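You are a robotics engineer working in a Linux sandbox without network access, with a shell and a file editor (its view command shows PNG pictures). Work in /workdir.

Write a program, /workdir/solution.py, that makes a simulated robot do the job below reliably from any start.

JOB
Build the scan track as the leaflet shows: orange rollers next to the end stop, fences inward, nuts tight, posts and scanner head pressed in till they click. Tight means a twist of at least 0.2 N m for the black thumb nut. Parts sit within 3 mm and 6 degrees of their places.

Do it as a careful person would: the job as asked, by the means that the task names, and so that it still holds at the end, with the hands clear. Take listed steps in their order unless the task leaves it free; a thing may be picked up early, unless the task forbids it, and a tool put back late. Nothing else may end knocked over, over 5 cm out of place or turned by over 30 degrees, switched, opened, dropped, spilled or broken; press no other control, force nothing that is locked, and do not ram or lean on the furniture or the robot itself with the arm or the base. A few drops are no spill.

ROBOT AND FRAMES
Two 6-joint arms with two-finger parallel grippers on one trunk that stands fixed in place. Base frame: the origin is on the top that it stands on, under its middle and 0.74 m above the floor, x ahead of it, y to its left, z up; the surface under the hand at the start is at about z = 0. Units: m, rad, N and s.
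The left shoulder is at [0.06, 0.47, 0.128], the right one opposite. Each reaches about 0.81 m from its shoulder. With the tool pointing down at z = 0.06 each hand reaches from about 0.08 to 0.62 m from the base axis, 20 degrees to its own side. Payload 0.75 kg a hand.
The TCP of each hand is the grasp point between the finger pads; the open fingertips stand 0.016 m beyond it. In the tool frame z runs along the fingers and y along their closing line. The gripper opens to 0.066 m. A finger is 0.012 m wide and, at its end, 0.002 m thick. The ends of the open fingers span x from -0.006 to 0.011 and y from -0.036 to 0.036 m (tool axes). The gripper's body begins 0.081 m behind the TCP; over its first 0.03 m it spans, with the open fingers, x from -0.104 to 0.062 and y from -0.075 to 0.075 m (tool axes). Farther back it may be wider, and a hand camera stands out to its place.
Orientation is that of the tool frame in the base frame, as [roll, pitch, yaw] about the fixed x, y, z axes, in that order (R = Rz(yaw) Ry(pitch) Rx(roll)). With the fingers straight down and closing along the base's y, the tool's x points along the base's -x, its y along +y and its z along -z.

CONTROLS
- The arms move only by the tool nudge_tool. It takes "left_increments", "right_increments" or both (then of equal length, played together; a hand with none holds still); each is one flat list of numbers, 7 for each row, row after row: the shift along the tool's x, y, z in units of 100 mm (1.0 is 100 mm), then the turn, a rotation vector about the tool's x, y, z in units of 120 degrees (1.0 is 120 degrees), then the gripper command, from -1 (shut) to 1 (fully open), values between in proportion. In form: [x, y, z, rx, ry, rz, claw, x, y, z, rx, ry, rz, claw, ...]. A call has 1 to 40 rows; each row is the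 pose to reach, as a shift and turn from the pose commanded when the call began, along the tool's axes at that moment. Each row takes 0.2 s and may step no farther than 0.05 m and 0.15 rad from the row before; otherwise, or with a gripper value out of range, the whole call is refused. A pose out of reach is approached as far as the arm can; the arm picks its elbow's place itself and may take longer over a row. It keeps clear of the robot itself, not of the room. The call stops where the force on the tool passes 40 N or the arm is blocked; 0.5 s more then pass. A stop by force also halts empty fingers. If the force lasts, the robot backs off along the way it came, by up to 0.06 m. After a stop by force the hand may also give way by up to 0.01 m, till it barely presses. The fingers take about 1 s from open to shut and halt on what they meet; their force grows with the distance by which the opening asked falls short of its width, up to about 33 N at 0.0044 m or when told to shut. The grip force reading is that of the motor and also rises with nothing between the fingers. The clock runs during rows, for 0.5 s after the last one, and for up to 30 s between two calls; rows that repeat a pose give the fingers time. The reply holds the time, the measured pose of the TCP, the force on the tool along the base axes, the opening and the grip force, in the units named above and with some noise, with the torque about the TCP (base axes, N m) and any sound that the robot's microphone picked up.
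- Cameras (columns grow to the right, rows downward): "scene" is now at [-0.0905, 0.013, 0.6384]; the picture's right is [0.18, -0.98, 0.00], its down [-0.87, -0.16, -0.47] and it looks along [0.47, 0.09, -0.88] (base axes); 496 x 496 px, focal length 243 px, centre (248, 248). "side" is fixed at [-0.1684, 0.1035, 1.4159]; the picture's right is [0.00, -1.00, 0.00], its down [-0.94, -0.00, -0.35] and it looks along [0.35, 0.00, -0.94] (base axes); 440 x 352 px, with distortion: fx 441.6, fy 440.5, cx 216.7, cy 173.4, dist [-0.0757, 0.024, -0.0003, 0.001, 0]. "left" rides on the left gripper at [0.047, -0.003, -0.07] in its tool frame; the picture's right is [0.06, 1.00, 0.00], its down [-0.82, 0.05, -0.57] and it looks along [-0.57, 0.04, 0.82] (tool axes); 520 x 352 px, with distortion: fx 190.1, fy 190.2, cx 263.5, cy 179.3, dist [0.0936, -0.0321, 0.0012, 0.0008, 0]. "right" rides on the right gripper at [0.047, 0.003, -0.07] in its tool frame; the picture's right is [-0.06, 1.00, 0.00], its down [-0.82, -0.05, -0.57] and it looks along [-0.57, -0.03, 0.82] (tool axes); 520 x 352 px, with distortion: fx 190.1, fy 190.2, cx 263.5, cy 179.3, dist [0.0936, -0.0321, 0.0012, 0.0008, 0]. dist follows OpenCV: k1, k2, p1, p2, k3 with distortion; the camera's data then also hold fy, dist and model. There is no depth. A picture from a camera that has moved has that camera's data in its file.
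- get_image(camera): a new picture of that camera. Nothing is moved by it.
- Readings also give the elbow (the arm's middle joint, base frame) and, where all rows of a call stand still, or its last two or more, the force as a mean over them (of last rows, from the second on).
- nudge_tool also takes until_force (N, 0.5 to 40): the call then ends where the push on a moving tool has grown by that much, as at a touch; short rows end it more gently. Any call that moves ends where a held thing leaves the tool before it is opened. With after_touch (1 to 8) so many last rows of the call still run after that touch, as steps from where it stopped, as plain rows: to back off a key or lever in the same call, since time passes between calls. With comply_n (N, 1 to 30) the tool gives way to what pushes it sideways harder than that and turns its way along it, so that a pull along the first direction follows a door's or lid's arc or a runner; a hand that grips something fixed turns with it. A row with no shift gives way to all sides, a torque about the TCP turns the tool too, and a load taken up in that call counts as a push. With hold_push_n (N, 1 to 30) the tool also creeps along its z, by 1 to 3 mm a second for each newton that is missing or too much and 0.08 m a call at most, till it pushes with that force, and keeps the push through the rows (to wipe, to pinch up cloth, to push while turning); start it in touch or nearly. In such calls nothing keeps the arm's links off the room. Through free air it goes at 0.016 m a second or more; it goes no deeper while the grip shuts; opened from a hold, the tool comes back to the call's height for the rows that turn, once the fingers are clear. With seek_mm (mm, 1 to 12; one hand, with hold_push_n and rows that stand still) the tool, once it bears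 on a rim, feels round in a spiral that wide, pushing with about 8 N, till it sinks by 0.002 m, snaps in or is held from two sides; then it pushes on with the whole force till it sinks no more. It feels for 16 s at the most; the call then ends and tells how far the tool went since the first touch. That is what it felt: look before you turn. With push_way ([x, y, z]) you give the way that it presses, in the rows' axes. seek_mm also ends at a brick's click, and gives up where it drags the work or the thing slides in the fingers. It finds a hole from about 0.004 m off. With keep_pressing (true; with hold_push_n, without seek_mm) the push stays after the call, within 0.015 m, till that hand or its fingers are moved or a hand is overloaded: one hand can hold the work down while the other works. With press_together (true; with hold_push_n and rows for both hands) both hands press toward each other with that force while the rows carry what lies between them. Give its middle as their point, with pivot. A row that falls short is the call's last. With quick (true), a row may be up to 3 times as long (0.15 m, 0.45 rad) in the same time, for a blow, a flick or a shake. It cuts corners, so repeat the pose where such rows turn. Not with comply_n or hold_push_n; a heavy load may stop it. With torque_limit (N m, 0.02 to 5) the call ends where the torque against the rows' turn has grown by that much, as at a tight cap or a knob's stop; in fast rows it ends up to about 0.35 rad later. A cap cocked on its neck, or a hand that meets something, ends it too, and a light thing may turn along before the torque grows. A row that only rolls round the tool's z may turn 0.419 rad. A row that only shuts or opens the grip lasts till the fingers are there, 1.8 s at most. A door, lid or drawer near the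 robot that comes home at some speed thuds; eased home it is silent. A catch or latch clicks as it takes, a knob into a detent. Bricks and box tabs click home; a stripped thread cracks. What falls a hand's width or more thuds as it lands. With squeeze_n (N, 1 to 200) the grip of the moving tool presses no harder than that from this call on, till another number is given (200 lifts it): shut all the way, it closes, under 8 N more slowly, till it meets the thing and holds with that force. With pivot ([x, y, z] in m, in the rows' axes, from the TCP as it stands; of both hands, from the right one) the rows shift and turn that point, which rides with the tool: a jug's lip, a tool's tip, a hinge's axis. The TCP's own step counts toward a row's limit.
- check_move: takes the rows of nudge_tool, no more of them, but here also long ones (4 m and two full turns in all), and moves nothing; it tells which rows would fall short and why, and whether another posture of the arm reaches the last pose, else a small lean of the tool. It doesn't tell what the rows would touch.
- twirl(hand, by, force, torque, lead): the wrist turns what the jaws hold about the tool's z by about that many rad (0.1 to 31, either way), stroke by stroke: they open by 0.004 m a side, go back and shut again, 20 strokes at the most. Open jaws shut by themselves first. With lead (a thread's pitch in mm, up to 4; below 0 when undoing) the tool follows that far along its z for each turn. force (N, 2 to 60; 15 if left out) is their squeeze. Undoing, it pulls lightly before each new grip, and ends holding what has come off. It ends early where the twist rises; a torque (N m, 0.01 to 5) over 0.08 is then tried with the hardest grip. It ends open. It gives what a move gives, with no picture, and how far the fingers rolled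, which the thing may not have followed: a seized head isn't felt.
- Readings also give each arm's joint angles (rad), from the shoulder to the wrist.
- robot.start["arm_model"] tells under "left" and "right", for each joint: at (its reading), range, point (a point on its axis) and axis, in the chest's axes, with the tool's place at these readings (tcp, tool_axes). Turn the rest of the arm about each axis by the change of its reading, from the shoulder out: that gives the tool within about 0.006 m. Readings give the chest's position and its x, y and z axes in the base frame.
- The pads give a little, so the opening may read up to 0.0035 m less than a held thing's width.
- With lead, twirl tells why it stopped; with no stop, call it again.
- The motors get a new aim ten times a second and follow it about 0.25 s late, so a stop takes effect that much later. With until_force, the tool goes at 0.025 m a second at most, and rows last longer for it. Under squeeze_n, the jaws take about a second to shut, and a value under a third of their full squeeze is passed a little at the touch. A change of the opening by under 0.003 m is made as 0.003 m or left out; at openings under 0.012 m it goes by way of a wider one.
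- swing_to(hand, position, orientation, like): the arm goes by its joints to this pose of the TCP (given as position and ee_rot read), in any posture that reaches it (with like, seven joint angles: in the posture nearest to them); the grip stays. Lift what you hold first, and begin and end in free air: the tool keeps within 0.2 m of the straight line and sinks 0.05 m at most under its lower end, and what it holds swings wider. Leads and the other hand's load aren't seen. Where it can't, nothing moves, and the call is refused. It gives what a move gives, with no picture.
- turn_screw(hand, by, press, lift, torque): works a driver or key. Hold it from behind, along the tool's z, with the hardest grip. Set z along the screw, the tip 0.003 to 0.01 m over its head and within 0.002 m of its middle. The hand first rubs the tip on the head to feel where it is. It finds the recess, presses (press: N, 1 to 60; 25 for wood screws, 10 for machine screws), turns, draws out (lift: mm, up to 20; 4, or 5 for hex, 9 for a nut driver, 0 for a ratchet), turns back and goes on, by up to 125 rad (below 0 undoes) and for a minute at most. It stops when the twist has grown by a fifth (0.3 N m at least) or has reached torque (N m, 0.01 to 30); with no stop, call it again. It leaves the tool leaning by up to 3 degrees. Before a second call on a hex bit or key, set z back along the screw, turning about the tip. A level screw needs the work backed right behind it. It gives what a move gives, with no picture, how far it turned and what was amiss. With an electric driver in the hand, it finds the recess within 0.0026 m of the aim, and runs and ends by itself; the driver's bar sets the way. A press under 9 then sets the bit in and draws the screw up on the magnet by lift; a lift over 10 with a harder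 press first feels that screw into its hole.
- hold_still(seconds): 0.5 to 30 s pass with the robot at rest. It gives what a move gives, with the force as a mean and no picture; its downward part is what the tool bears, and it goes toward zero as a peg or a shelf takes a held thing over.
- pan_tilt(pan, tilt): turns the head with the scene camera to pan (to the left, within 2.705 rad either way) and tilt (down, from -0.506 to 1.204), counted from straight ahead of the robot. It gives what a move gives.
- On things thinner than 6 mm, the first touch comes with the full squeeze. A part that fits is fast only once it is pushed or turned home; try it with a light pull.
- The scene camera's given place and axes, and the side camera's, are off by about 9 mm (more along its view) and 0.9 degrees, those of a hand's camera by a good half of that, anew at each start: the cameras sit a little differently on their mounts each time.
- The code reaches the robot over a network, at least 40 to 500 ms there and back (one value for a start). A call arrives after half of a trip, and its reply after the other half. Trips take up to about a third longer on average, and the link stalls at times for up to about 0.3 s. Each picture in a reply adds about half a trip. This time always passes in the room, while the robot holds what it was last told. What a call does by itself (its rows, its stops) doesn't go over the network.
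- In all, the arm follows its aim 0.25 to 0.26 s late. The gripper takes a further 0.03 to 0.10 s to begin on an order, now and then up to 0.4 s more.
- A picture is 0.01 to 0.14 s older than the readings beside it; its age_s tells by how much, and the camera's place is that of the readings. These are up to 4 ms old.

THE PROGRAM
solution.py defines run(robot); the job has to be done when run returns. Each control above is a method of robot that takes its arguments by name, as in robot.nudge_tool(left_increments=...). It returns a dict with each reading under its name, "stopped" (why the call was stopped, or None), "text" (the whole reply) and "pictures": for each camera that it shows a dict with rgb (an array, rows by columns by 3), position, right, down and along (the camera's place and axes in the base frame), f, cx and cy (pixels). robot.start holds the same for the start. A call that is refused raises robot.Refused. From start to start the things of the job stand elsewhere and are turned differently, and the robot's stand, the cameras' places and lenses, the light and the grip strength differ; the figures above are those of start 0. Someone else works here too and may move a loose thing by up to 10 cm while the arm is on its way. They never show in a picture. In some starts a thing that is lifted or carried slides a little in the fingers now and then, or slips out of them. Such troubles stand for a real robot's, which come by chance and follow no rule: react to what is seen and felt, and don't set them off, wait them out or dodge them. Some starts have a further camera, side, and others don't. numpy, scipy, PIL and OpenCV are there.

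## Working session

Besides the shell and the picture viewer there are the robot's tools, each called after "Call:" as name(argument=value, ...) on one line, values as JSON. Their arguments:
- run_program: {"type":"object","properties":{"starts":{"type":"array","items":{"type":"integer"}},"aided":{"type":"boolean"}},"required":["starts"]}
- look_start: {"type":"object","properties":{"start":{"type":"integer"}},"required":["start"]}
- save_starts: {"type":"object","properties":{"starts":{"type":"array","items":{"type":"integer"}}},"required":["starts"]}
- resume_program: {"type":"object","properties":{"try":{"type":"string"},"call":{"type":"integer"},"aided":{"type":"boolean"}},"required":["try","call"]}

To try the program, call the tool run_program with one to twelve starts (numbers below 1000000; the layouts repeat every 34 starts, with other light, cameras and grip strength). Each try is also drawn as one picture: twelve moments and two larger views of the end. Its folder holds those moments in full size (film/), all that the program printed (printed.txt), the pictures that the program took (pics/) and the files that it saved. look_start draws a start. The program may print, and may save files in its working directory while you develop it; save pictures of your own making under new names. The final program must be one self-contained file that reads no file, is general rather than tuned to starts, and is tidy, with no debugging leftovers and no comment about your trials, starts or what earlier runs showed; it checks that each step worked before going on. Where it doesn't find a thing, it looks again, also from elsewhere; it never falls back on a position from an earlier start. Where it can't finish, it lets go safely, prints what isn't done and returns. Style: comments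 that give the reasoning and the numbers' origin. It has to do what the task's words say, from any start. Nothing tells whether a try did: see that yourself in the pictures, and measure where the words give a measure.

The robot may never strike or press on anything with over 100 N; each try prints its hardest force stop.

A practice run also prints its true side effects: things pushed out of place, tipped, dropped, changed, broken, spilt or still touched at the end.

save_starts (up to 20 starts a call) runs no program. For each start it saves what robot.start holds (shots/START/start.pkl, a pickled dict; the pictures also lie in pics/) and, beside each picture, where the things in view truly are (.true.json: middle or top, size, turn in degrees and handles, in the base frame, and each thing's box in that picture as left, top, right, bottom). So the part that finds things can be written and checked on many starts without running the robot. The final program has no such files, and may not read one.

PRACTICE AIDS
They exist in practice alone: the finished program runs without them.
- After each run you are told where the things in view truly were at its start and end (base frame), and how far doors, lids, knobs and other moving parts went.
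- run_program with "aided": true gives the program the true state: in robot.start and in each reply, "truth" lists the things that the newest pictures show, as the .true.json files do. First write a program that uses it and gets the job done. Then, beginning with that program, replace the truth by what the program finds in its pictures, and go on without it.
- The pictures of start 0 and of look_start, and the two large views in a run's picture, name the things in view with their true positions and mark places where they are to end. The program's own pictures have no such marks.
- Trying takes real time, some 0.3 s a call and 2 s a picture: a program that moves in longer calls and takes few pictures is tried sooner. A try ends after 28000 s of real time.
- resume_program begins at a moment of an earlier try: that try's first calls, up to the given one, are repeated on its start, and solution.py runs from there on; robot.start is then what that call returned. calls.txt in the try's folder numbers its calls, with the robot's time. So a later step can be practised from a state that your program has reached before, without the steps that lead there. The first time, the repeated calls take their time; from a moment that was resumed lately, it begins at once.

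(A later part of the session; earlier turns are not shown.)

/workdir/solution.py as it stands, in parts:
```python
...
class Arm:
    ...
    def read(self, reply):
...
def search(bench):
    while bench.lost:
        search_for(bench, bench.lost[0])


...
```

```bash
cd /workdir && cat src/60_job.py
```

```text
# ----------------------------------------------------------------------------------- the job

HARDEST_PUSH = 34.0     # N; a push fit takes up to 25, and a call stops at 40
TIGHT = 0.36            # N m: the 0.2 asked for, 0.08 that a free nut reads, and as much again to spare
NUT_TRAVEL, NUT_PITCH = 8.4, 1.25       # from where a nut rests on its stud down to the rail; per turn
# Where a blocked part is tried next: on a sunflower spiral. Its chamfers catch it from about 2 mm off.
PECKS = [(0, 0)] + [0.85 * np.sqrt(k) * np.array([np.cos(2.4 * k), np.sin(2.4 * k)]) for k in range(17)]


def sits(part, place):
    """A part that is caught on an edge stands 10 mm or more too high there; pictures tell heights to 2 mm."""
    kind = part.kind
    misses = apply(part.pose, kind.probes) - apply(place.pose @ kind.alike, kind.probes)
    misses = misses[norm(misses).max(1).argmin()]
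    log('  misfit %.1f %.1f' % (norm(misses[:, :2]).max(), misses[:, Z].max()))
    return norm(misses[:, :2]).max() < 4.5 and misses[:, Z].max() < 5.5 + kind.proud


def height_left(part):
    """How far a part that stands in its seat still has to go down."""
    if part.kind is NUT:
        return max(NUT_TRAVEL - NUT_PITCH * part.rolled / (2 * np.pi), 0.5)
    return np.clip(part.pose[Z, 3] - part.seat.pose[Z, 3], 0, part.kind.proud + 1)


class Job:
    def __init__(self, robot):
        self.bench = Bench(robot)
        self.seats = []         # those still to fill, in the leaflet's order
        self.trying = None      # the part, the arm and the tool poses of the move under way

    # Looking

    def see(self, picture, part, near, wide, starts, slides=()):
        """Measure a part near its known pose, or if need be more widely around some starts; False if it does not show."""
        kind, others = part.kind, self.bench.others(part)
        fit = measure(picture, kind, part.pose, near, others)
        if fit.support.min() < 0.4:
            # A wide search always finds some edges, so what it finds has to be clearly better.
            other = max((measure(picture, kind, pose, wide, others, slides) for pose in starts), key=lambda each: each.worth)
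            if other.support.mean() > fit.support.mean() + 0.05 and other.score > kind.least_fit + 0.08:
                fit = other
        if fit.score < kind.least_fit:
            return False
        part.update(fit.pose)
        return True

    def see_carrier(self, picture, carrier):
        """Measuring what a part rests on, or is to, takes out what error the arm has in this posture."""
        if not carrier or carrier.kind is TRAY:     # the tray's notched walls are only roughly modelled
            return
        self.see_carrier(picture, carrier.carrier)
        deviations = STEADY if carrier.kind is FRAME else carrier.doubt
        fit = measure(picture, carrier.kind, carrier.pose, doubt(carrier.pose, *deviations), self.bench.others(carrier))
        if fit.score > carrier.kind.least_fit:
            carrier.update(fit.pose)
        elif fit.points > 80 and fit.support.mean() < 0.26 and not carrier.carrier:
            self.bench.lose(carrier)
            raise Trouble(f"the {carrier.kind.name} is not where it was")

    def see_lying(self, arm, part):
        picture = self.bench.picture(arm.hand)
        self.see_carrier(picture, part.carrier)
        before = part.pose
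        seen = self.see(picture, part, doubt(before, *part.doubt), doubt(before, *ASKEW),
                        before @ part.kind.reversals, part.kind.slides)
        if part.carrier and part.carrier.kind is TRAY:      # a roller tells best where the tray and the others are
            pose = part.pose
            part.carrier.update(shift(*(pose - before)[:2, 3]) @ part.carrier.pose)
            part.update(pose)
        if part.seat:       # then its carrier tells best where it is
            part.update(part.seat.pose @ shift(z=height_left(part)))
        elif not seen:
            self.bench.lose(part)
            raise Trouble(f"the {part.kind.name} is not where it was")

    def see_held(self, arm, part, carrier):
        """Measure a part in the fingers, which fix it well only along their closing line: it may slide and swivel."""
        if not arm.grips(part.kind.width):
            raise Trouble(f"the {part.kind.name} has left the fingers")
        picture = self.bench.picture(arm.hand)
        self.see_carrier(picture, carrier)
        axes = np.kron(np.eye(2), part.local[:3, :3].T)
        axes[:3, 3:] = part.local[:3, :3].T @ np.cross(part.local[:3, 3], np.eye(3))
        deviations = np.array([(2, 0.8, 2, 1, 3, 0.8), (7, 1.5, 7, 2.5, 12, 2.5)]) * np.repeat([1, DEG], 3)
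        near, wide = (axes @ np.diag(each ** 2) @ axes.T for each in deviations)
        slid, swivelled = raised(part.pose, [0, -12, -24]), arm.pose @ turn(Y, np.array([-30, -15, 15, 30]) * DEG) @ part.local
        return self.see(picture, part, near, wide, np.r_[slid, swivelled])

    # Picking and placing

    def reach_for(self, part, choose):
        """Bring the open fingers around a part by the move that choose() plans, looking at it twice on the way."""
        for _ in range(4):
            move = choose()
            if not move:
                if not part.seat:       # look for it anew
                    part.out_of_reach.append(part.pose)
                    self.bench.lose(part)
                raise Trouble(f"no hand can reach the {part.kind.name} as needed")
            log('PLAN', part.kind.name, move.arm.hand, 'cost %.1f' % move.cost, 'final', move.goal in self.seats, show(part.pose @ move.pick), move.goal and show(move.goal.pose @ move.drop))
            arm, planned = move.arm, part.pose @ move.pick
            self.trying = part, move.arm, [planned] + ([move.goal.pose @ move.drop] if move.goal else [])
            arm.opening = OPEN
            self.bench.travel(arm, arm.solve(planned @ shift(z=-STAND_OFF))[0])
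            self.see_lying(arm, part)
            change = step_between(planned, part.pose @ move.pick)
            if norm(change[:3]) > 12 or norm(change[3:]) > 6 * DEG:
                continue
            arm.settle(part.pose @ move.pick @ shift(z=-36), within=2.5, tries=2)
            self.see_lying(arm, part)
            if apart(planned, part.pose @ move.pick) > 15:
                arm.glide(arm.pose @ shift(z=-24))
                continue
            arm.opening = move.opening
            for back in (24, 10, 0):
                miss = arm.settle(part.pose @ move.pick @ shift(z=-back), within=1.5, tries=2)
                if norm(miss) > 3.5:
                    miss = arm.settle(part.pose @ move.pick @ shift(z=-back), within=2.5, tries=3)
                log('  pick', back, miss, arm.force)
                if arm.stopped or norm(miss) > 7:
                    raise Trouble(f"the fingers do not get around the {part.kind.name}")
            return move
        raise Trouble(f"the {part.kind.name} does not stay put")

    def pick(self, part, move):
        arm, kind = move.arm, part.kind
        arm.set_fingers(0)
        log('  closed', '%.1f' % arm.gap, arm.reply[arm.hand + '_finger_force'], show6(step_between(part.pose @ move.pick, arm.pose)), arm.force)
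        if not arm.grips(kind.width):
            raise Trouble(f"the fingers missed the {kind.name}")
        part.origin, part.handled = Part(kind, part.pose, part.carrier), True
        part.put(arm.pose @ invert(move.grasp), arm)
        if not arm.glide(raised(arm.pose, lift_from(kind, part.origin.carrier)), learn=False):
            raise Trouble(f"the {kind.name} could not be lifted: {arm.stopped}")
        log('  lifted', '%.1f' % arm.gap, arm.force)

    def lower(self, part, arm, tool, touch):
        """Lower a part in steps short enough to press only lightly on what it meets; gives how it lies from its goal."""
        probes = apply(part.local, part.kind.probes)
        for height in [touch + 9] + list(np.arange(touch + 4, -12, -4.0)):
            if height > touch:
                arm.settle(raised(tool, height), probes, within=1.0, tries=1 if height > touch + 4 else 3)
            else:
                arm.glide(raised(tool, height), learn=False)
            if not arm.grips(part.kind.width):
                raise Trouble(f"the {part.kind.name} has left the fingers")
            miss = ((arm.pose - tool) @ part.local)[:3, 3]
            log('  down %.1f' % height, miss, arm.force)
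            if arm.stopped or arm.force[Z] > CONTACT + 3 * (miss[Z] > 3) or (height <= touch and miss[Z] - height > 8):
                break
        return miss

    def insert(self, part, arm, goal):
        """Lower a held part into its goal, anew and a little aside while it is blocked; True if it is held fast there."""
        kind, unseen, on_beam = part.kind, 0, goal.carrier and goal.carrier.kind is BEAM
        touch = kind.first_touch if goal.carrier else 0
        for offset in PECKS:
            unseen += not self.see_held(arm, part, goal.carrier)
            if unseen > 2:
                raise Trouble(f"the {kind.name} is not seen in the fingers")
            tools = goal.pose @ kind.alike @ invert(part.local)
            tool = shift(*offset) @ tools[norm(step_between(arm.pose, tools)[:, 3:]).argmin()]
            miss = self.lower(part, arm, tool, touch)
            if on_beam and miss[Z] > kind.proud:
                miss += self.bear_down(arm)
            if self.clicked(part) or (not goal.carrier and miss[Z] < 6):
                return self.clicked(part)
            low = arm.pose
            if goal.carrier and kind is NUT:        # it only comes to rest on its stud
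                if norm(miss[:2]) < 2 and miss[Z] < touch + 3 and self.start_thread(part, arm):
                    return True
            elif miss[Z] < (touch + kind.proud) / 2 and norm(miss[:2]) < 7:
                self.see_held(arm, part, goal.carrier)
                # What is to be pressed in needs only to have entered its hole.
                if part.pose[Z, 3] < goal.pose[Z, 3] + touch - 6 if kind.pressed else sits(part, goal):
                    return False
            if on_beam and self.wedged(arm, goal.carrier):
                return True
            if not arm.glide(raised(arm.pose, max(touch + 12 - miss[Z] - (arm.pose - low)[Z, 3], 5)), learn=False):
                raise Trouble(f"the {kind.name} could not be lifted again: {arm.stopped}")
            arm.fix_aim()
        raise Trouble(f"the {kind.name} does not go into its place")

    def bear_down(self, arm):
        """Press with half a push fit's force, which sinks a part that is only caught in its hole's mouth; gives the way."""
        start = arm.pose
        for _ in range(4):
            arm.press(4)
            way = (arm.pose - start)[:3, 3]
            log('  bear down', way, arm.force)
            if arm.stopped or arm.force[Z] > 12.5 or way[Z] < -4 or norm(way[:2]) > 2.5:
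                break
        return way

    def wedged(self, arm, carrier):
        """Whether a light carrier comes along when the hand rises by half its pins' 16 mm; if so it is put back."""
        low, halfway = arm.pose, raised(carrier.pose, 4)
        arm.settle(raised(low, 8), within=1.5, tries=3)
        fit = measure(self.bench.picture(arm.hand), carrier.kind, halfway, doubt(halfway, *LIFTED), self.bench.others(carrier))
        log('  wedged?', '%.1f of %.1f' % (fit.pose[Z, 3] - carrier.pose[Z, 3], arm.pose[Z, 3] - low[Z, 3]))
        if fit.score < carrier.kind.least_fit or fit.pose[Z, 3] < halfway[Z, 3]:
            return False
        for height in (4, 0, -4):
            arm.glide(raised(low, height), learn=False)
        return True

    def withdraw(self, arm):
        arm.retreat(arm.pose @ shift(z=-30))
        arm.opening = OPEN
        arm.retreat(arm.pose @ shift(z=30 - STAND_OFF))

    def deliver(self, part, move):
        """Carry a held part to the move's goal and leave it there."""
        arm, goal, kind = move.arm, move.goal, part.kind
        self.bench.travel(arm, arm.solve(raised(goal.pose @ move.drop, lift_from(kind, goal.carrier)))[0])
        fast = self.insert(part, arm, goal)
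        arm.relax()
        arm.set_fingers(kind.width + kind.spare)
        part.put(goal.pose, goal.carrier)
        part.doubt = JUST_SEEN
        if goal in self.seats:
            part.update(raised(goal.pose, NUT_TRAVEL if kind is NUT else kind.proud))
            part.seat = goal if fast or self.clicked(part) else None        # else a picture has to show it
        self.withdraw(arm)

    def fit(self, part, seat):
        """Bring a part to its seat, by way of another place if no one grasp will do."""
        for _ in range(3):
            move = self.reach_for(part, lambda: plan(self.bench, part, seat))
            if sits(part, seat):        # as the looks on the way there have shown; lifting it might take its carrier along
                part.seat = seat
                return self.withdraw(move.arm)
            self.pick(part, move)
            self.deliver(part, move)
            if not part.seat:
                self.see_lying(move.arm, part)
                part.seat = seat if move.goal is seat and sits(part, seat) else None
            if part.seat:
                log('RESULT', part.kind.name, show6(step_between(seat.pose, part.pose)))
                return
        raise Trouble(f"the {part.kind.name} does not sit in its seat")

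    # Fastening

    def start_thread(self, part, arm):
        """Give the nut its first turn; True if a light pull then shows that the stud holds it."""
        first = arm.joints[5]
        arm.press(4 - arm.force[Z])
        arm.roll(free_roll(self.bench.obstacles(), arm, arm.joints)[1], torque_limit=0.25)
        part.rolled, start = arm.joints[5] - first, arm.pose
        log('  first turn %.2f' % part.rolled, arm.force, '%.2f' % arm.twist)
        for height in (3, 6, 9):
            arm.glide(raised(start, height), learn=False)
            log('  pull', height, '%.1f' % (arm.pose[Z, 3] - start[Z, 3]), arm.force)
            if arm.pose[Z, 3] > start[Z, 3] + 3:
                arm.glide(raised(start, 10), learn=False)
                arm.roll(first)
                return False
            if arm.force[Z] < -CONTACT - 1:
                break
        return True

    def screw_down(self, part, arm, hold):
        """Turn a nut in long strokes till the twist rises, then in small steps till it is tight."""
        first, last = free_roll(self.bench.obstacles(), arm, arm.joints)
        for _ in range(int(60 / (last - first)) + 4):
            arm.fix_aim()
            arm.roll(first)
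            joints = arm.solve(part.seat.pose @ shift(z=height_left(part)) @ hold)[0]
            tool = arm.tool(np.r_[joints[:5], first])
            miss = arm.settle(tool, within=1.2, tries=3)
            if norm(miss) > 3.5 and not arm.stopped:
                miss = arm.settle(tool, within=2.5, tries=3)
            if norm(miss) > 5 or arm.stopped:
                raise Trouble("the hand does not come to rest around a nut")
            arm.set_fingers(NUT.width)
            arm.set_fingers(0)
            log('  regrip', miss, '%.1f' % arm.gap, arm.force)
            if not arm.grips(NUT.width):
                raise Trouble("the fingers missed a nut on its stud")
            # A stop takes effect a quarter of a second late, so near the rail the strokes slow down.
            # They then also leave the wrist room to tighten.
            end, step = (last, 0.41) if height_left(part) > 2.2 else (last - 0.15 * (last - first), 0.15)
            free = arm.roll(end, step, torque_limit=0.2)
            part.rolled += arm.joints[5] - first
            log('  stroke %.1f' % part.rolled, free, '%.2f' % arm.twist, '%.1f' % arm.gap, arm.force)
            if not free:
                arm.relax()     # after a stop the arm hangs on the nut
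                # Before it has come most of the way, a nut that will not turn is not on the rail.
                if self.tighten(arm, last) and height_left(part) < 0.4 * NUT_TRAVEL:
                    return
            arm.set_fingers(NUT.width + NUT.spare)
        raise Trouble("a nut does not come tight")

    def tighten(self, arm, last):
        """On the rail, a nut takes 1.15 N m more for each rad, so a step adds 0.06. False if the fingers slip first."""
        twists, start = [0] * 5, arm.pose
        while len(twists) < 25 and arm.aim[5] < last + 0.1 and arm.roll(arm.aim[5] + 0.05):
            twists.append(arm.twist)
            log('  tighten %.3f %.2f' % (arm.joints[5], arm.twist), '%.1f' % arm.gap, '%.1f' % apart(arm.pose, start))
            # The reading's noise is 0.025, so it takes two readings, or more of them a little lower.
            if np.mean(twists[-2:]) > TIGHT or np.mean(twists[-5:]) > TIGHT - 0.04:
                return True
            if not arm.grips(NUT.width) or apart(arm.pose, start) > 4:
                break
        return False

    def press_home(self, part, arm):
        """Push a part that stands in its seat, harder and harder, until it clicks."""
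        start = arm.pose
        if part.kind.pressed.width:
            arm.set_fingers(0)
            if not arm.grips(part.kind.pressed.width):
                raise Trouble(f"the fingers missed the {part.kind.name}'s pin")
        arm.glide(raised(start, -3), learn=False)
        for _ in range(20):
            slid = arm.pose[:3, 3] - start[:3, 3]
            log('  press', slid, arm.force, '%.1f' % arm.gap)
            slipped = norm(slid[:2]) > 6 or slid[Z] < -13
            if self.clicked(part) or arm.force[Z] > HARDEST_PUSH or slipped or not arm.press(4, -0.6 * slid[:2]):
                break

    def clicked(self, part):
        return bool(part.kind.pressed) and any(arm.clicks for arm in self.bench.arms)

    def fasten(self, part):
        move = self.reach_for(part, lambda: plan_fastening(self.bench, part))
        if part.kind is NUT:
            self.screw_down(part, move.arm, move.pick @ shift(x=NUT_ASIDE))
        else:
            self.press_home(part, move.arm)
        move.arm.relax()
        move.arm.set_fingers(move.opening)
        self.withdraw(move.arm)
        if part.kind.pressed and not self.clicked(part):
            raise Trouble(f"the {part.kind.name} did not click")

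    # The whole, and what to do when a step fails

    def set_down(self, part, arm):
        spoilt = []
        while len(spoilt) < 3 and arm.grips(part.kind.width):
            arm.retreat(raised(arm.pose, 20))
            move = plan_set_down(self.bench, part, arm, spoilt)
            if not move:
                break
            log('SET DOWN', part.kind.name, 'cost %.1f' % move.cost, show(move.goal.pose))
            try:
                return self.deliver(part, move)
            except Trouble as trouble:
                log('TROUBLE setting down', trouble)
                spoilt.append(move.goal)
                if part.carrier is not arm:
                    return

    def clear_hands(self):
        """After a trouble, leave both hands empty, open and clear of the work."""
        for arm in self.bench.arms:
            part = self.bench.held_by(arm)
            if part:
                self.set_down(part, arm)
            if part and part.carrier is arm:
                # With no place to be had, it is lowered onto whatever lies below, and then looked for.
                while arm.grips(part.kind.width) and arm.force[Z] < CONTACT + 3 and arm.pose[Z, 3] > FINGERTIP + 4:
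                    if not arm.glide(raised(arm.pose, -5), learn=False):
                        break
                self.bench.lose(part)
            if arm.opening < OPEN:
                arm.relax()
                arm.set_fingers(max(arm.opening, arm.gap + 12))
                self.withdraw(arm)

    def attempt(self, action, *arguments):
        for count in itertools.count(1):
            try:
                self.clear_hands()
                return action(*arguments)
            except Trouble as trouble:
                log('TROUBLE', trouble)
                if count == 7:
                    raise
                print(f"{trouble}; trying again")
            if self.trying:
                part, arm, tools = self.trying
                part.failures += [(arm, tool) for tool in tools]
            self.trying = None

    def fill(self, seat):
        search(self.bench)
        parts = self.bench.of_kind(seat.kind)
        part = next((part for part in parts if part.seat is seat), None)
        if not part:
            loose = [part for part in parts if not part.seat]
            moves = [plan(self.bench, part, seat) for part in loose]
            part = loose[np.argmin([move.cost if move else np.inf for move in moves])]
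            self.fit(part, seat)
        if part.kind is NUT or (part.kind.pressed and not self.clicked(part)):
            self.fasten(part)
        part.put(seat.pose, seat.carrier)
        self.trying = None

    def prepare(self):
        calibrate(self.bench)
        search(self.bench)
        for kind, base, poses in STEPS:
            carrier = self.bench.of_kind(base)[0]
            seats = [Part(kind, carrier.pose @ pose, carrier) for pose in poses]
            # The seats far from the parts come first, while the hand can still lean in over the near ones.
            self.seats += sorted(seats, key=lambda seat: -apart(seat.pose, self.bench.of_kind(kind)[0].pose))

    def build(self):
        while self.seats:
            checkpoint(self, self.seats[0].kind.name)
            for arm in self.bench.arms:
                arm.clicks = 0
            self.attempt(self.fill, self.seats[0])
            self.seats.pop(0)

    def stand_clear(self):
        for arm in self.bench.arms:
            self.bench.park(arm)


def run(robot):
    job = Job(robot)
    try:
        job.attempt(job.prepare)
        job.build()
        print("the scan track is built")
    except Trouble as trouble:
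        print(f"stopped: {trouble}. Not done:", ", ".join(seat.kind.name for seat in job.seats) or "all steps")
    try:
        job.attempt(job.stand_clear)
    except Trouble as trouble:
        print(f"the hands are not clear: {trouble}")
```

```bash
cd /workdir && cat src/90_dev.py
```

```text
# ================================================================ development hooks (not in the final file)
import pickle, os, time, sys, traceback, glob
np.set_printoptions(suppress=True, precision=2, linewidth=200)
DEV = dict(n=0, base=0, pics=0, draw=True, t0=time.time(), depth=0, out='dbg', log='dev.log')
KINDS = {name: value for name, value in list(globals().items()) if isinstance(value, Kind)}


def show(T):
    return '(%.1f %.1f %.1f|yaw %.1f tilt %.1f)' % (*T[:3, 3], np.degrees(np.arctan2(T[1, 0], T[0, 0])), np.degrees(np.arccos(np.clip(T[2, 2], -1, 1))))


def show6(s):
    return '[%.1f %.1f %.1f|%.1f %.1f %.1f]' % (*s[:3], *np.degrees(s[3:]))


def log(*a):
    with open(DEV['log'], 'a') as f:
        print('#%d' % DEV['n'], *a, file=f)


class Logged:
    def __init__(self, robot):
        self._r, self.start, self.Refused = robot, robot.start, robot.Refused
        self._f = open('log.pkl', 'wb')
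        pickle.dump(('start', None, robot.start), self._f)

    def __getattr__(self, name):
        def call(**kw):
            DEV['n'] += 1
            try:
                r = getattr(self._r, name)(**kw)
            except self.Refused as e:
                log('REFUSED', name, e)
                pickle.dump((name, kw, str(e)), self._f)
                raise
            s = dict(r)
            if s.get('pictures'):
                s['pictures'] = {c: dict(p, rgb=cv2.imencode('.png', p['rgb'])[1]) for c, p in s['pictures'].items()}
            pickle.dump((name, kw, s), self._f)
            self._f.flush()
            if r.get('stopped'):
                log('STOPPED', name, r['stopped'])
            extra = [l for l in r.get('text', '').splitlines() if 'joints allow a turn' not in l and not l.startswith(('stops so far', 'stopped in', 'left_', 'right_', 't:', 'chest', 'head pan'))]
            if extra and name != 'get_image':
                log('TEXT', name, ' | '.join(extra))
            return r
        return call


_measure, _detect = measure, detect


def overlay(picture, kind, prior, fit, others):
    k = 2
    im = picture.rgb.copy()
    im[picture.hidden] = im[picture.hidden] // 2 + np.array([25, 0, 25], np.uint8)
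    im = cv2.resize(np.ascontiguousarray(im[..., ::-1]), None, fx=k, fy=k, interpolation=cv2.INTER_CUBIC)
    for pose, col in ((prior, (255, 0, 255)), (fit.pose, (0, 255, 0))):
        for u, v in Outline(picture, kind.shape, pose, others).pixels:
            x, y = int(round((u + .5) * k - .5)), int(round((v + .5) * k - .5))
            im[y:y + 1 + (col[1] > 0), x:x + 1 + (col[1] > 0)] = col
    cv2.putText(im, '#%d %s %.2f' % (DEV['n'], kind.name, fit.score), (5, 20), 0, 0.7, (0, 255, 255), 2)
    os.makedirs(DEV['out'], exist_ok=True)
    name = '%s/%04d_%s' % (DEV['out'], DEV['n'], kind.name.split()[-1])
    name += '_%d' % len(glob.glob(name + '*'))
    cv2.imwrite(name + '.jpg', im, [cv2.IMWRITE_JPEG_QUALITY, 92])


def measure(picture, kind, prior, covariance, others=(), slides=()):
    fit = _measure(picture, kind, prior, covariance, others, slides)
    if not DEV['depth']:
        names = {id(k.shape): n for n, k in KINDS.items()}
        with open('cases.pkl', 'ab') as f:
            pickle.dump(dict(n=DEV['n'], kind=names[id(kind.shape)], camera=picture.pose, hidden=cv2.imencode('.png', picture.hidden.astype(np.uint8))[1], grey=picture.grey,
                             prior=prior, covariance=covariance, others=[(names[id(a)], b) for a, b in others], slide=slides, pose=fit.pose, support=fit.support, by=sys._getframe(2).f_code.co_name), f)
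        sd = np.sqrt(np.diag(np.linalg.inv(fit.information + np.linalg.inv(covariance))))
        log('  fit', kind.name, show(fit.pose), 'moved', show6(step_between(prior, fit.pose)), 'sd', show6(sd), 'score %.2f' % fit.score, fit.support, 'col %.2f' % colour_score(picture, kind, fit.pose))
        if DEV['draw']:
            overlay(picture, kind, prior, fit, others)
    return fit


def detect(picture, kind, rests, count, *more):
    DEV['depth'] += 1
    fits = _detect(picture, kind, rests, count, *more)
    DEV['depth'] -= 1
    log('  detect', kind.name, count, *['%s %.2f col %.2f' % (show(f.pose), f.support.mean(), f.colour) for f in fits])
    return fits


class Saver(pickle.Pickler):
    def persistent_id(self, obj):
        if isinstance(obj, Kind):
            return next(n for n, k in KINDS.items() if k is obj)
        if isinstance(obj, Logged) or obj is DEV.get('robot', self):
            return 'robot'
        if isinstance(obj, type) and obj.__name__ in ('Arm', 'Part', 'Bench', 'Shape', 'Job', 'Move', 'Site'):
            return 'class ' + obj.__name__


class Loader(pickle.Unpickler):
    def persistent_load(self, pid):
        return DEV['robot'] if pid == 'robot' else globals()[pid[6:]] if pid.startswith('class ') else KINDS[pid]


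def checkpoint(obj, tag=''):
    os.makedirs('ck', exist_ok=True)
    with open('ck/%04d.pkl' % DEV['n'], 'wb') as f:
        Saver(f).dump(obj)
    log('CHECKPOINT', tag, 'real %.0f s' % (time.time() - DEV['t0']))


def restore(path):
    DEV['n'] = int(os.path.basename(path)[:4])
    return Loader(open(path, 'rb')).load()


_run = globals().get('run')


def run(robot):
    robot = DEV['robot'] = Logged(robot)
    try:
        globals().get('experiment', _run)(robot)
    except Exception:
        log(traceback.format_exc())
        print(traceback.format_exc()[-500:])
    log('END real %.0f s' % (time.time() - DEV['t0']))
```

```bash
cd /workdir && cat > build.py <<'EOF'
#!/usr/bin/env python3
"""build.py [final | extra dev files...]: concatenates src/[0-8]*.py (+ dev hooks) into solution.py"""
import sys,glob,re,os
parts=sorted(glob.glob('/workdir/src/[0-8]*.py'))
final=sys.argv[1:]==['final']
if not final: parts+=['/workdir/src/90_dev.py']+sys.argv[1:]
text=''.join(open(p).read() for p in parts)
if final:
    text=''.join(l for l in text.splitlines(True) if not re.match(r"\s+(log|checkpoint)\(",l))
compile(text,'solution.py','exec')
open(os.environ.get('OUT','/workdir/solution.py'),'w').write(text)
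print(len(text.splitlines()),'lines')
EOF
OUT=/tmp/final.py python3 build.py final && cat > tools/lint.py <<'EOF'
import ast,sys,re,collections
src=open(sys.argv[1]).read(); tree=ast.parse(src)
loads=collections.Counter(); stores=collections.Counter(); attrs=collections.Counter(); astores=collections.Counter(); defs=[]
for n in ast.walk(tree):
    if isinstance(n,ast.Name): (loads if isinstance(n.ctx,ast.Load) else stores)[n.id]+=1
    elif isinstance(n,ast.Attribute): (attrs if isinstance(n.ctx,ast.Load) else astores)[n.attr]+=1
    elif isinstance(n,(ast.FunctionDef,ast.ClassDef)): defs.append(n.name)
print('unused names',[k for k in stores if not loads[k] and not attrs[k] and k!='_'])
print('unused attrs',[k for k in astores if not attrs[k]])
print('unused defs',[k for k in defs if not loads[k] and not attrs[k] and not k.startswith('__')])
for n in ast.walk(tree):
    if isinstance(n,(ast.Import,ast.ImportFrom)):
        for a in n.names:
            if not loads[(a.asname or a.name).split('.')[0]]: print('unused import',a.name)
    if isinstance(n,ast.FunctionDef):
        l={m.id for m in ast.walk(n) if isinstance(m,ast.Name) and isinstance(m.ctx,ast.Load)}
        s={m.id for m in ast.walk(n) if isinstance(m,ast.Name) and isinstance(m.ctx,ast.Store)}|{a.arg for a in n.args.args}
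        u=s-l-{'_','self'}
        if u: print('unused in',n.name,u)
import builtins
known=set(stores)|set(defs)|set(dir(builtins))|{a.arg for n in ast.walk(tree) if isinstance(n,ast.arguments) for a in n.args+n.kwonlyargs+([n.vararg] if n.vararg else [])+([n.kwarg] if n.kwarg else [])}|{(a.asname or a.name).split('.')[0] for n in ast.walk(tree) if isinstance(n,(ast.Import,ast.ImportFrom)) for a in n.names}|{n.name for n in ast.walk(tree) if isinstance(n,ast.ExceptHandler)}
print('undefined',[k for k in loads if k not in known])
print('long',[(i+1,len(l)) for i,l in enumerate(src.splitlines()) if len(l)>130])
print('words',[(i+1,l.strip()[:100]) for i,l in enumerate(src.splitlines()) if re.search(r'\b(trial|start \d|run \d|debug|TODO|earlier run|tries? showed|practice)\b',l,re.I)])
EOF
python3 tools/lint.py /tmp/final.py
```

```text
2055 lines
unused names ['UP']
unused attrs []
unused defs []
undefined []
long [(761, 131), (804, 136), (849, 135), (886, 138), (894, 134), (919, 136), (1080, 131), (1211, 134), (1350, 137), (1415, 135), (1584, 133), (1606, 131), (1622, 131)]
words []
```

```bash
cd /workdir && cat src/00_geometry.py && cat src/10_arm.py
```

```text
"""Builds the scan track in the leaflet's order.

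The arms' readings are some degrees off, while the parts have about a millimetre of play. So both
arms are first calibrated on pictures of the track frame. Each part is then found by its colour,
measured by fitting its edges in a close picture, measured again in the fingers, lowered into its
seat in small felt steps, and checked in one more picture.

Lengths are in mm and angles in rad; a pose is a 4x4 matrix, or a stack of them.
"""
import copy
import itertools
import re

import cv2
import numpy as np
from scipy.optimize import least_squares
from scipy.spatial import ConvexHull
from scipy.spatial.transform import Rotation

X, Y, Z = 0, 1, 2
DEG = np.pi / 180
UP = np.array([0.0, 0.0, 1.0])


class Trouble(Exception):
    """A step that did not work out."""


# ---------------------------------------------------------------------------------- geometry

def turn(axis, angle):
    angle = np.asarray(angle, float)
    pose = np.tile(np.eye(4), angle.shape + (1, 1))
    i, j = (axis + 1) % 3, (axis + 2) % 3
    pose[..., i, i] = pose[..., j, j] = np.cos(angle)
    pose[..., j, i] = np.sin(angle)
    pose[..., i, j] = -np.sin(angle)
    return pose


def shift(x=0.0, y=0.0, z=0.0):
    x, y, z = np.broadcast_arrays(x, y, z)
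    pose = np.tile(np.eye(4), x.shape + (1, 1))
    pose[..., :3, 3] = np.stack([x, y, z], -1)
    return pose


def invert(pose):
    return np.linalg.inv(pose)


def apply(pose, points):
    return points @ np.swapaxes(pose[..., :3, :3], -1, -2) + pose[..., None, :3, 3]


def from_step(step):
    """The pose of a step: a shift and a rotation vector, six numbers."""
    step = np.asarray(step, float)
    pose = shift(step[..., 0], step[..., 1], step[..., 2])
    pose[..., :3, :3] = Rotation.from_rotvec(step[..., 3:]).as_matrix()
    return pose


def step_between(start, end):
    """The step from one pose to another, along the axes of the first."""
    pose = invert(start) @ end
    return np.concatenate([pose[..., :3, 3], Rotation.from_matrix(pose[..., :3, :3]).as_rotvec()], -1)


def norm(vectors):
    return np.linalg.norm(vectors, axis=-1)


def apart(first, second):
    return norm(first[..., :3, 3] - second[..., :3, 3])


def raised(pose, height):
    return shift(z=height) @ pose


def doubt(pose, side, height, yaw, tilt):
    """Covariance of a step from the pose, given deviations about the room's axes (mm, degrees)."""
    axes = np.kron(np.eye(2), pose[:3, :3].T)
    return axes @ np.diag(np.square([side, side, height, tilt * DEG, tilt * DEG, yaw * DEG])) @ axes.T


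def lattice(*axes):
    return np.array(list(itertools.product(*axes)), float)


def spread(low, high, pitch):
    """Evenly spaced values from low to high, no more than about a pitch apart."""
    count = int(round((high - low) / pitch)) + 1
    return np.linspace(low, high, count) if count > 1 else np.array([(low + high) / 2])


CUBE = lattice(*[(-1, 1)] * 3)
# The tool with its fingers down, closing along y; the hand's camera is on the tool's +x side.
DOWN = turn(Y, np.pi)


# -------------------------------------------------------------------------------------- arms

# The chain of the arm model in the start readings: each joint's offset from the last, and its axis.
CHAIN = (((0, 0, 0), Z), ((0, 0, 0), Y), ((59.55, 0, 300), Y), ((0, 0, 300), Z), ((0, 0, 0), Y), ((0, 0, 0), Z))
WRIST_TO_TCP = 199.7
UPPER_ARM, FOREARM = np.hypot(59.55, 300), 300.0
STRAIGHT_ELBOW = np.arctan2(59.55, 300)
# Inside the joints' ranges, and off the two singular postures (straight elbow, straight wrist).
LOWEST_JOINTS = np.array([-2.2, -1.2, STRAIGHT_ELBOW + 0.24, -1.7, 0.3, -2.9])
HIGHEST_JOINTS = np.array([2.2, 1.17, 2.75, 1.7, 2.14, 2.9])
OPEN = 66.0
STIFFNESS = np.array([43, 265, 227, 10, 90, 10])       # N m/rad: each joint's torque against its lag, as measured
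# How far an arm differs from its model, as deviations: joint zeros, the foot's shift and tilt,
# and the camera's seat. They follow from the errors that the robot's description states.
ARM_DOUBT = np.array([3 * DEG] * 6 + [5.0] * 3 + [0.5 * DEG] * 2 + [5.0] * 3 + [0.4 * DEG] * 3)
# How far the aim must lead each joint to move it backward or forward, against friction and sag:
# first guesses from the stated sag, and how far every fine move may refine them.
FIRST_LEAD = np.array([[-0.3, -1.3, -1.1, -0.3, -0.2, -0.3], [0.3, -0.2, -0.1, 0.3, 0.2, 0.3]]) * DEG
LEAD_RANGE = np.array([0.7, 2.0, 1.3, 0.7, 0.8, 0.7]) * DEG
CONTACT = 6.0           # N; joint friction alone reads up to about 4


def link_poses(foot, joints):
    """The pose after each joint, and last that of the tool."""
    poses = [foot]
    for index, (offset, axis) in enumerate(CHAIN):
        poses.append(poses[-1] @ shift(*offset) @ turn(axis, joints[..., index]))
    return poses[1:] + [poses[-1] @ shift(z=WRIST_TO_TCP)]


def solve_joints(foot, tool):
    """The joints for a tool pose, elbow up. Out of reach, the elbow comes out straight."""
    axes = np.tensordot(invert(foot)[:3], tool, (1, -2))       # the tool's axes and place, seen from the foot
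    wrist = axes[..., 3] - WRIST_TO_TCP * axes[..., 2]
    waist, out, up = np.arctan2(wrist[1], wrist[0]), np.hypot(wrist[0], wrist[1]), wrist[2]
    bend = np.arccos(np.clip((out ** 2 + up ** 2 - UPPER_ARM ** 2 - FOREARM ** 2) / (2 * UPPER_ARM * FOREARM), -1, 1))
    lean = np.arctan2(out, up) - np.arctan2(FOREARM * np.sin(bend), UPPER_ARM + FOREARM * np.cos(bend))
    # Undo the waist's turn and the forearm's slope; what is left is the wrist's.
    cos, sin = np.cos(waist)[..., None], np.sin(waist)[..., None]
    ahead, y = cos * axes[0] + sin * axes[1], cos * axes[1] - sin * axes[0]
    cos, sin = np.cos(lean + bend)[..., None], np.sin(lean + bend)[..., None]
    x, z = cos * ahead - sin * axes[2], sin * ahead + cos * axes[2]
    return np.stack([waist, lean - STRAIGHT_ELBOW, bend + STRAIGHT_ELBOW, np.arctan2(y[..., 2], x[..., 2]),
                     np.arccos(np.clip(z[..., 2], -1, 1)), np.arctan2(z[..., 1], -z[..., 0])], -1)


def camera_pose(data):
    left, _, right = np.linalg.svd(np.array([data["right"], data["down"], data["along"]]).T)
    pose = shift(*(1000 * np.array(data["position"])))
    pose[:3, :3] = left @ right
    return pose


class Arm:
    """One arm. "Joints" are always as the motors read them; "tool" and "camera" are true poses."""

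    def __init__(self, robot, hand):
        self.robot, self.hand = robot, hand
        self.side = 1 if hand == "left" else -1
        chest = np.array(robot.start["chest position"])
        self.foot = shift(*(1000 * (chest + robot.start["arm_model"][hand]["point"][1])))
        self.error = np.zeros(len(ARM_DOUBT))
        self.clicks = 0                     # how many were heard in this step while this arm moved
        self.read(robot.start)
        self.mount = invert(self.read_pose) @ camera_pose(robot.start["pictures"][hand])
        self.aim = self.joints.copy()       # the commanded joints, from which rows are counted
        self.aim_known, self.stopped = False, None
        self.opening = OPEN                 # the commanded opening
        self.lead = FIRST_LEAD.copy()
        # Waist turned outward and hand high: clear of the work, the other arm and the head's view.
        self.parking = np.array([0.3 * self.side, -0.2, 1.75, 0.0, 1.6, 0.0])

    def read(self, reply):
        self.reply = reply
        self.clicks += len(re.findall("heard:.*(snap|click)", reply.get("text", "")))
        self.read_pose = shift(*(1000 * np.array(reply[self.hand + "_position"])))
        self.read_pose[:3, :3] = Rotation.from_euler("xyz", reply[self.hand + "_ee_rot"]).as_matrix()
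        self.joints = solve_joints(self.foot, self.read_pose)
        self.gap = 1000 * reply[self.hand + "_finger_gap"]
        self.force = np.array(reply.get(self.hand + "_mean force", reply[self.hand + "_contact_force"]))
        self.twist = -np.dot(reply[self.hand + "_torque"], self.read_pose[:3, Z])       # N m against a forward roll

    def true_foot(self, error):
        return self.foot @ from_step(np.r_[error[6:11], 0])

    def links(self, joints, error=None):
        error = self.error if error is None else error
        return link_poses(self.true_foot(error), joints + error[:6])

    def tool(self, joints=None):
        return self.links(self.joints if joints is None else joints)[-1]

    @property
    def pose(self):
        return self.tool()

    def camera(self, joints=None, error=None):
        error = self.error if error is None else error
        return self.links(self.joints if joints is None else joints, error)[-1] @ self.mount @ from_step(error[11:])

    def solve(self, tool):
        """The joints that put the tool at a pose, and whether they are allowed."""
        true = solve_joints(self.true_foot(self.error), tool)
        joints = true - self.error[:6]
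        allowed = ((joints >= LOWEST_JOINTS) & (joints <= HIGHEST_JOINTS)).all(-1)
        return joints, allowed & (true[..., 2] > STRAIGHT_ELBOW + 0.1)

    def solve_leaning(self, tool):
        """The joints for the TCP's place, with the tool leant toward the shoulder as far as need be."""
        way = tool[:3, 3] - self.foot[:3, 3]
        pivot = shift(*tool[:3, 3]) @ turn(Z, np.arctan2(way[1], way[0]))
        joints, allowed = self.solve(pivot @ turn(Y, -np.arange(60) * DEG) @ invert(pivot) @ tool)
        return joints[allowed.argmax()] if allowed.any() else None

    def own_room(self, joints):
        """The robot stops the fingers' slide 103 mm from a point 105 mm over the arm's foot; how far off that is."""
        point = apply(invert(link_poses(self.foot, joints)[-1]), np.r_[self.foot[:2, 3], 105][None])[..., 0, :]
        return norm(np.maximum(np.abs(point - [0, 0, -96]) - [35, 75, 15], 0)) - 103

    def jacobian(self):
        poses = self.links(self.joints)
        axes = np.array([pose[:3, axis] for pose, (_, axis) in zip(poses, CHAIN)])
        levers = poses[-1][:3, 3] - np.array([pose[:3, 3] for pose in poses[:-1]])
        return np.hstack([np.cross(axes, levers), axes]).T

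    def play(self, aims, rest=1, pace=1.0, **options):
        """Command the joints through these aims and rest there for some rows; False if it was stopped."""
        rows = []
        for start, end in zip([self.aim] + list(aims), aims):
            for count in itertools.count(1):
                joints = np.linspace(start, end, count + 1)
                tools = link_poses(self.foot, joints)[-1]
                steps = step_between(tools[:-1], tools[1:])
                # A row may step 50 mm and 0.15 rad.
                if norm(steps[:, :3]).max() < 47 * pace and norm(steps[:, 3:]).max() < 0.145 * pace:
                    break
            rows.extend(joints[1:])
        rows.extend([rows[-1]] * rest)
        for first in range(0, len(rows), 40):
            joints = np.array([self.aim] + rows[first:first + 40])
            tools = link_poses(self.foot, joints)[-1]
            steps = step_between(tools[0], tools[1:]) / np.repeat([100, 120 * DEG], 3)
            increments = np.c_[steps, np.full(len(steps), 2 * self.opening / OPEN - 1)]
            if not self.nudge(increments, joints[-1], **options):
                return False
        return True

    def nudge(self, rows, aim, **options):
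        try:
            self.read(self.robot.nudge_tool(**{self.hand + "_increments": rows.ravel().tolist()}, **options))
        except self.robot.Refused as refusal:
            raise Trouble(f"a move of the {self.hand} arm was refused: {refusal}") from None
        self.aim = aim
        self.stopped = self.reply["stopped"] or ("out of reach" if "out of reach" in self.reply["text"] else None)
        if self.stopped:
            self.aim, self.aim_known = self.joints.copy(), False     # the command now lies about where the tool is
        return not self.stopped

    def roll(self, wrist, step=0.41, **options):
        """Turn only the last joint, to this angle; False if it was stopped. Such a row may turn 0.419 rad."""
        angle = wrist - self.aim[5]
        rows = np.zeros((min(int(abs(angle) / step) + 2, 40), 7))
        rows[:, 5] = np.minimum(np.arange(1, len(rows) + 1) / (len(rows) - 1), 1) * angle / (120 * DEG)
        rows[:, 6] = 2 * self.opening / OPEN - 1
        return self.nudge(rows, np.r_[self.aim[:5], wrist], **options)

    def press(self, newtons, aside=(0, 0)):
        """Bear down harder by this much, and aim aside. Each joint winds up by its share, so that the force is upright."""
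        jacobian = self.jacobian()
        steer = np.linalg.solve(jacobian, np.r_[aside, 0, 0, 0, 0])
        return self.play([self.aim + steer - newtons * jacobian[Z] / 1000 / STIFFNESS], rest=2)

    def relax(self):
        self.play([self.joints + self.lead.mean(0)])

    def fix_aim(self):
        """In free air, make the commanded pose known again: only swing_to takes an absolute one."""
        if not self.aim_known:
            aim = np.clip(self.joints + self.lead.mean(0), LOWEST_JOINTS, HIGHEST_JOINTS)
            tool = link_poses(self.foot, aim)[-1]
            like = np.insert(aim * [-self.side, 1, 1, -self.side, 1, -self.side], 2, 0)
            try:
                self.read(self.robot.swing_to(
                    hand=self.hand, position=(tool[:3, 3] / 1000).tolist(),
                    orientation=Rotation.from_matrix(tool[:3, :3]).as_euler("xyz").tolist(), like=like.tolist()))
            except self.robot.Refused:
                return
            self.aim, self.aim_known = aim, not self.reply["stopped"]

    def sweep(self, path, pace):
        """A coarse move through free air. Its long rows may leave the commanded pose some millimetres off."""
        self.aim_known = False
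        # Each corner is given twice, or the arm would cut it.
        if not self.play(np.repeat(path, 2, 0) + self.lead.mean(0), 0, pace):
            raise Trouble(f"the {self.hand} arm was stopped on its way: {self.stopped}")

    def glide(self, tool, learn=True, rest=1, **options):
        """A fine, straight move. The aim leads each joint by its friction; False if it was stopped."""
        start = self.tool()
        way = step_between(start, tool)
        count = int(max(norm(way[:3]) / 12, norm(way[3:]) / 0.05)) + 1
        path, _ = self.solve(start @ from_step(np.linspace(0, 1, count + 1)[1:, None] * way))
        if np.abs(path[-1] - self.joints).max() > 1.0 or apart(self.tool(path[-1]), tool) > 3:
            raise Trouble(f"the {self.hand} arm cannot reach on in a straight line")
        travel = path[-1] - self.joints
        forward, each = (travel > 0).astype(int), np.arange(6)
        moving = np.abs(travel) > 0.06 * DEG      # less than this the motors do not resolve
        lead = np.where(moving, self.lead[forward, each], np.clip(self.aim - self.joints, *self.lead))
        if not self.play(list(path + lead), rest, **options):
            return False
        if learn and self.force[Z] < CONTACT:       # a hand that bears on something tells nothing of friction
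            short = np.clip(np.where(moving, path[-1] - self.joints, 0), -DEG, DEG)
            self.lead[forward, each] += 0.7 * short
            self.lead[1 - forward, each] += 0.3 * short
            self.lead = np.clip(np.sort(self.lead, 0), FIRST_LEAD - LEAD_RANGE, FIRST_LEAD + LEAD_RANGE)
        return True

    def retreat(self, tool):
        """Glide toward a pose, but only as far as the elbow stays bent."""
        poses = self.pose @ from_step(np.linspace(0, 1, 11)[:, None] * step_between(self.pose, tool))
        bent = self.solve(poses)[0][:, 2] + self.error[2] > STRAIGHT_ELBOW + 0.1
        return self.glide(poses[np.flatnonzero(bent).max(initial=0)], learn=False)

    def settle(self, tool, points=np.zeros((1, 3)), within=0.8, tries=4):
        """Glide to a pose until some points on the tool are over their places, or it is stopped; gives the worst miss."""
        for _ in range(tries):
            self.glide(tool)
            miss = max(apply(self.tool(), points) - apply(tool, points), key=lambda each: norm(each[:2]))
            if self.stopped or (norm(miss[:2]) < within and abs(miss[Z]) < 2 * within):
                break
        return miss

    def set_fingers(self, opening):
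        self.opening = float(np.clip(opening, 0, OPEN))
        return self.play([self.aim])

    def grips(self, width):
        """Whether the fingers are shut on something of this width. The pads give by up to 3.5 mm."""
        return self.opening == 0 and -4.5 < self.gap - width < 1.5
```

```bash
cd /workdir && sed -i '/^UP = np.array/d' src/00_geometry.py && awk 'length>124 && $0 !~ /^ *log\(/ {print FILENAME":"FNR": "$0}' src/[0-6]*.py
```

```text
src/20_vision.py:102:                 match = plain * {"black": ramp(light, -0.45, -0.8), "steel": ramp(rough, 0.015, 0.05) * ramp(light, -1.2, -0.8),
src/30_kit.py:49:         corners = np.array([middle + side * (half + radius + 5) for middle, half, radius in self.shape.blocks for side in (1, -1)])
src/30_kit.py:92:             shape.line((last_lip, inner, top), (x - lip, inner, top), (x - lip, line, top), (x + lip, line, top), (x + lip, inner, top))
src/30_kit.py:124:     kind = Kind("end stop", alike=HALF_TURNS, width=20, spare=14, first_touch=38, slides=lattice([0], range(-60, 61, 5), [0]))
src/30_kit.py:137:     kind = Kind("rail", has_ends=True, width=6, spare=16, first_touch=15, least_fit=0.2, slides=lattice(range(-100, 101, 5), [0], [0]))
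src/30_kit.py:174:     kind = Kind("post", alike=ALL_ROUND, table_cost=10.0, width=16, spare=18, first_touch=16, slides=lattice([0], [0], range(-40, 41, 5)))
src/30_kit.py:182:     kind.grasps = np.r_[grasps([(0, 0, 85)], range(-60, 61, 5)), grasps([(0, 0, 75)], (-90, -60, -50, -40, 40, 50, 60, 90), depth=13)]
src/30_kit.py:207:     kind = Kind("scanner head", alike=ALL_ROUND, table_cost=3.0, width=42, spare=14, first_touch=16, least_found=0.2, least_colour=0.25)
src/30_kit.py:221:     kind.pressed = pressing("scanner head", HEAD_TOP + 2, (8, -1), width=0, spare=26)      # open, to either side of its lamp
src/30_kit.py:270:     kind.paint("red", 0.5, np.array([(0, -185, 218), (0, -187, 226), (0, -16, 34), (0, -8, 26), (0, -170, 35), (0, -170, 55)]))
src/40_bench.py:74:         blocks = [(invert(pose @ shift(*middle)), half, radius) for shape, pose in things for middle, half, radius in shape.blocks]
src/40_bench.py:205:             return [(np.minimum(most, (room - 2 + slope * from_ends).min(1)) - clear).max() for most, slope in ((30, 0.3), (12, 0.1))]
src/40_bench.py:217:                 via = up + self.random.uniform(size=6) * (down - up) + self.random.normal(0, [0.25, 0.25, 0.25, 0.1, 0.2, 0.6])
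src/40_bench.py:253:         allowed &= (tools[:, Z, 3] > 150) & (cameras[:, Z, Z] < -0.7) & self.over_work(apply(tools, HAND_BALLS[:, :3])).all(1)
src/45_plan.py:42:             self.costs[:, wanted] += 2 * (apart(tools, failed) < 40) * (np.abs(tools - failed)[..., :3, :3].max((-1, -2)) < 0.35)
src/45_plan.py:62:         centres, radii = arm_balls(self.arm, joints, np.unique(np.r_[hand_balls(opening), hand_balls(self.kind.width)], axis=0))
src/45_plan.py:89:     body_room = Obstacles([(part.kind.shape, np.eye(4))]).clearance(apply(kind.grasps, HAND_BALLS[:, :3]), HAND_BALLS[:, 3], table=False)
src/45_plan.py:117:     places += [(pose, kind.table_cost + (max(35 - gap, 0) / 15) ** 2, None) for pose, gap in zip(poses, room(poses)) if gap > 10]
src/45_plan.py:124:     starts = [Site(bench, arm, part, part.pose, lift_from(part.kind, part.carrier), askew=not part.carrier) for arm in bench.arms]
src/45_plan.py:154:     costs = np.add(costs, [apart(pose, part.pose) / 100 + 100 * any(apart(pose, each.pose) < 20 for each in spoilt) for pose in poses])
src/50_survey.py:46:     """Find everything anew, but for a frame that is given. What the overviews do not show stays on the list of lost things."""
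src/50_survey.py:165:                 costs += 4 * np.maximum(ways @ (place - unlike.pose[:3, 3]) / norm(place - unlike.pose[:3, 3]) - np.cos(30 * DEG), 0)
src/50_survey.py:187:         for fit in detect(picture, kind, rests, 2, lambda points: covered(below, points) & (norm(points - part.pose[:3, 3]) < 250),
src/50_survey.py:203:             before = np.linalg.inv(first.information + np.linalg.inv(doubt(first.pose, *deviations))) + doubt(first.pose, *AT_REST)
src/60_job.py:42:             other = max((measure(picture, kind, pose, wide, others, slides) for pose in starts), key=lambda each: each.worth)
src/60_job.py:89:         slid, swivelled = raised(part.pose, [0, -12, -24]), arm.pose @ turn(Y, np.array([-30, -15, 15, 30]) * DEG) @ part.local
src/60_job.py:202:         fit = measure(self.bench.picture(arm.hand), carrier.kind, halfway, doubt(halfway, *LIFTED), self.bench.others(carrier))
```

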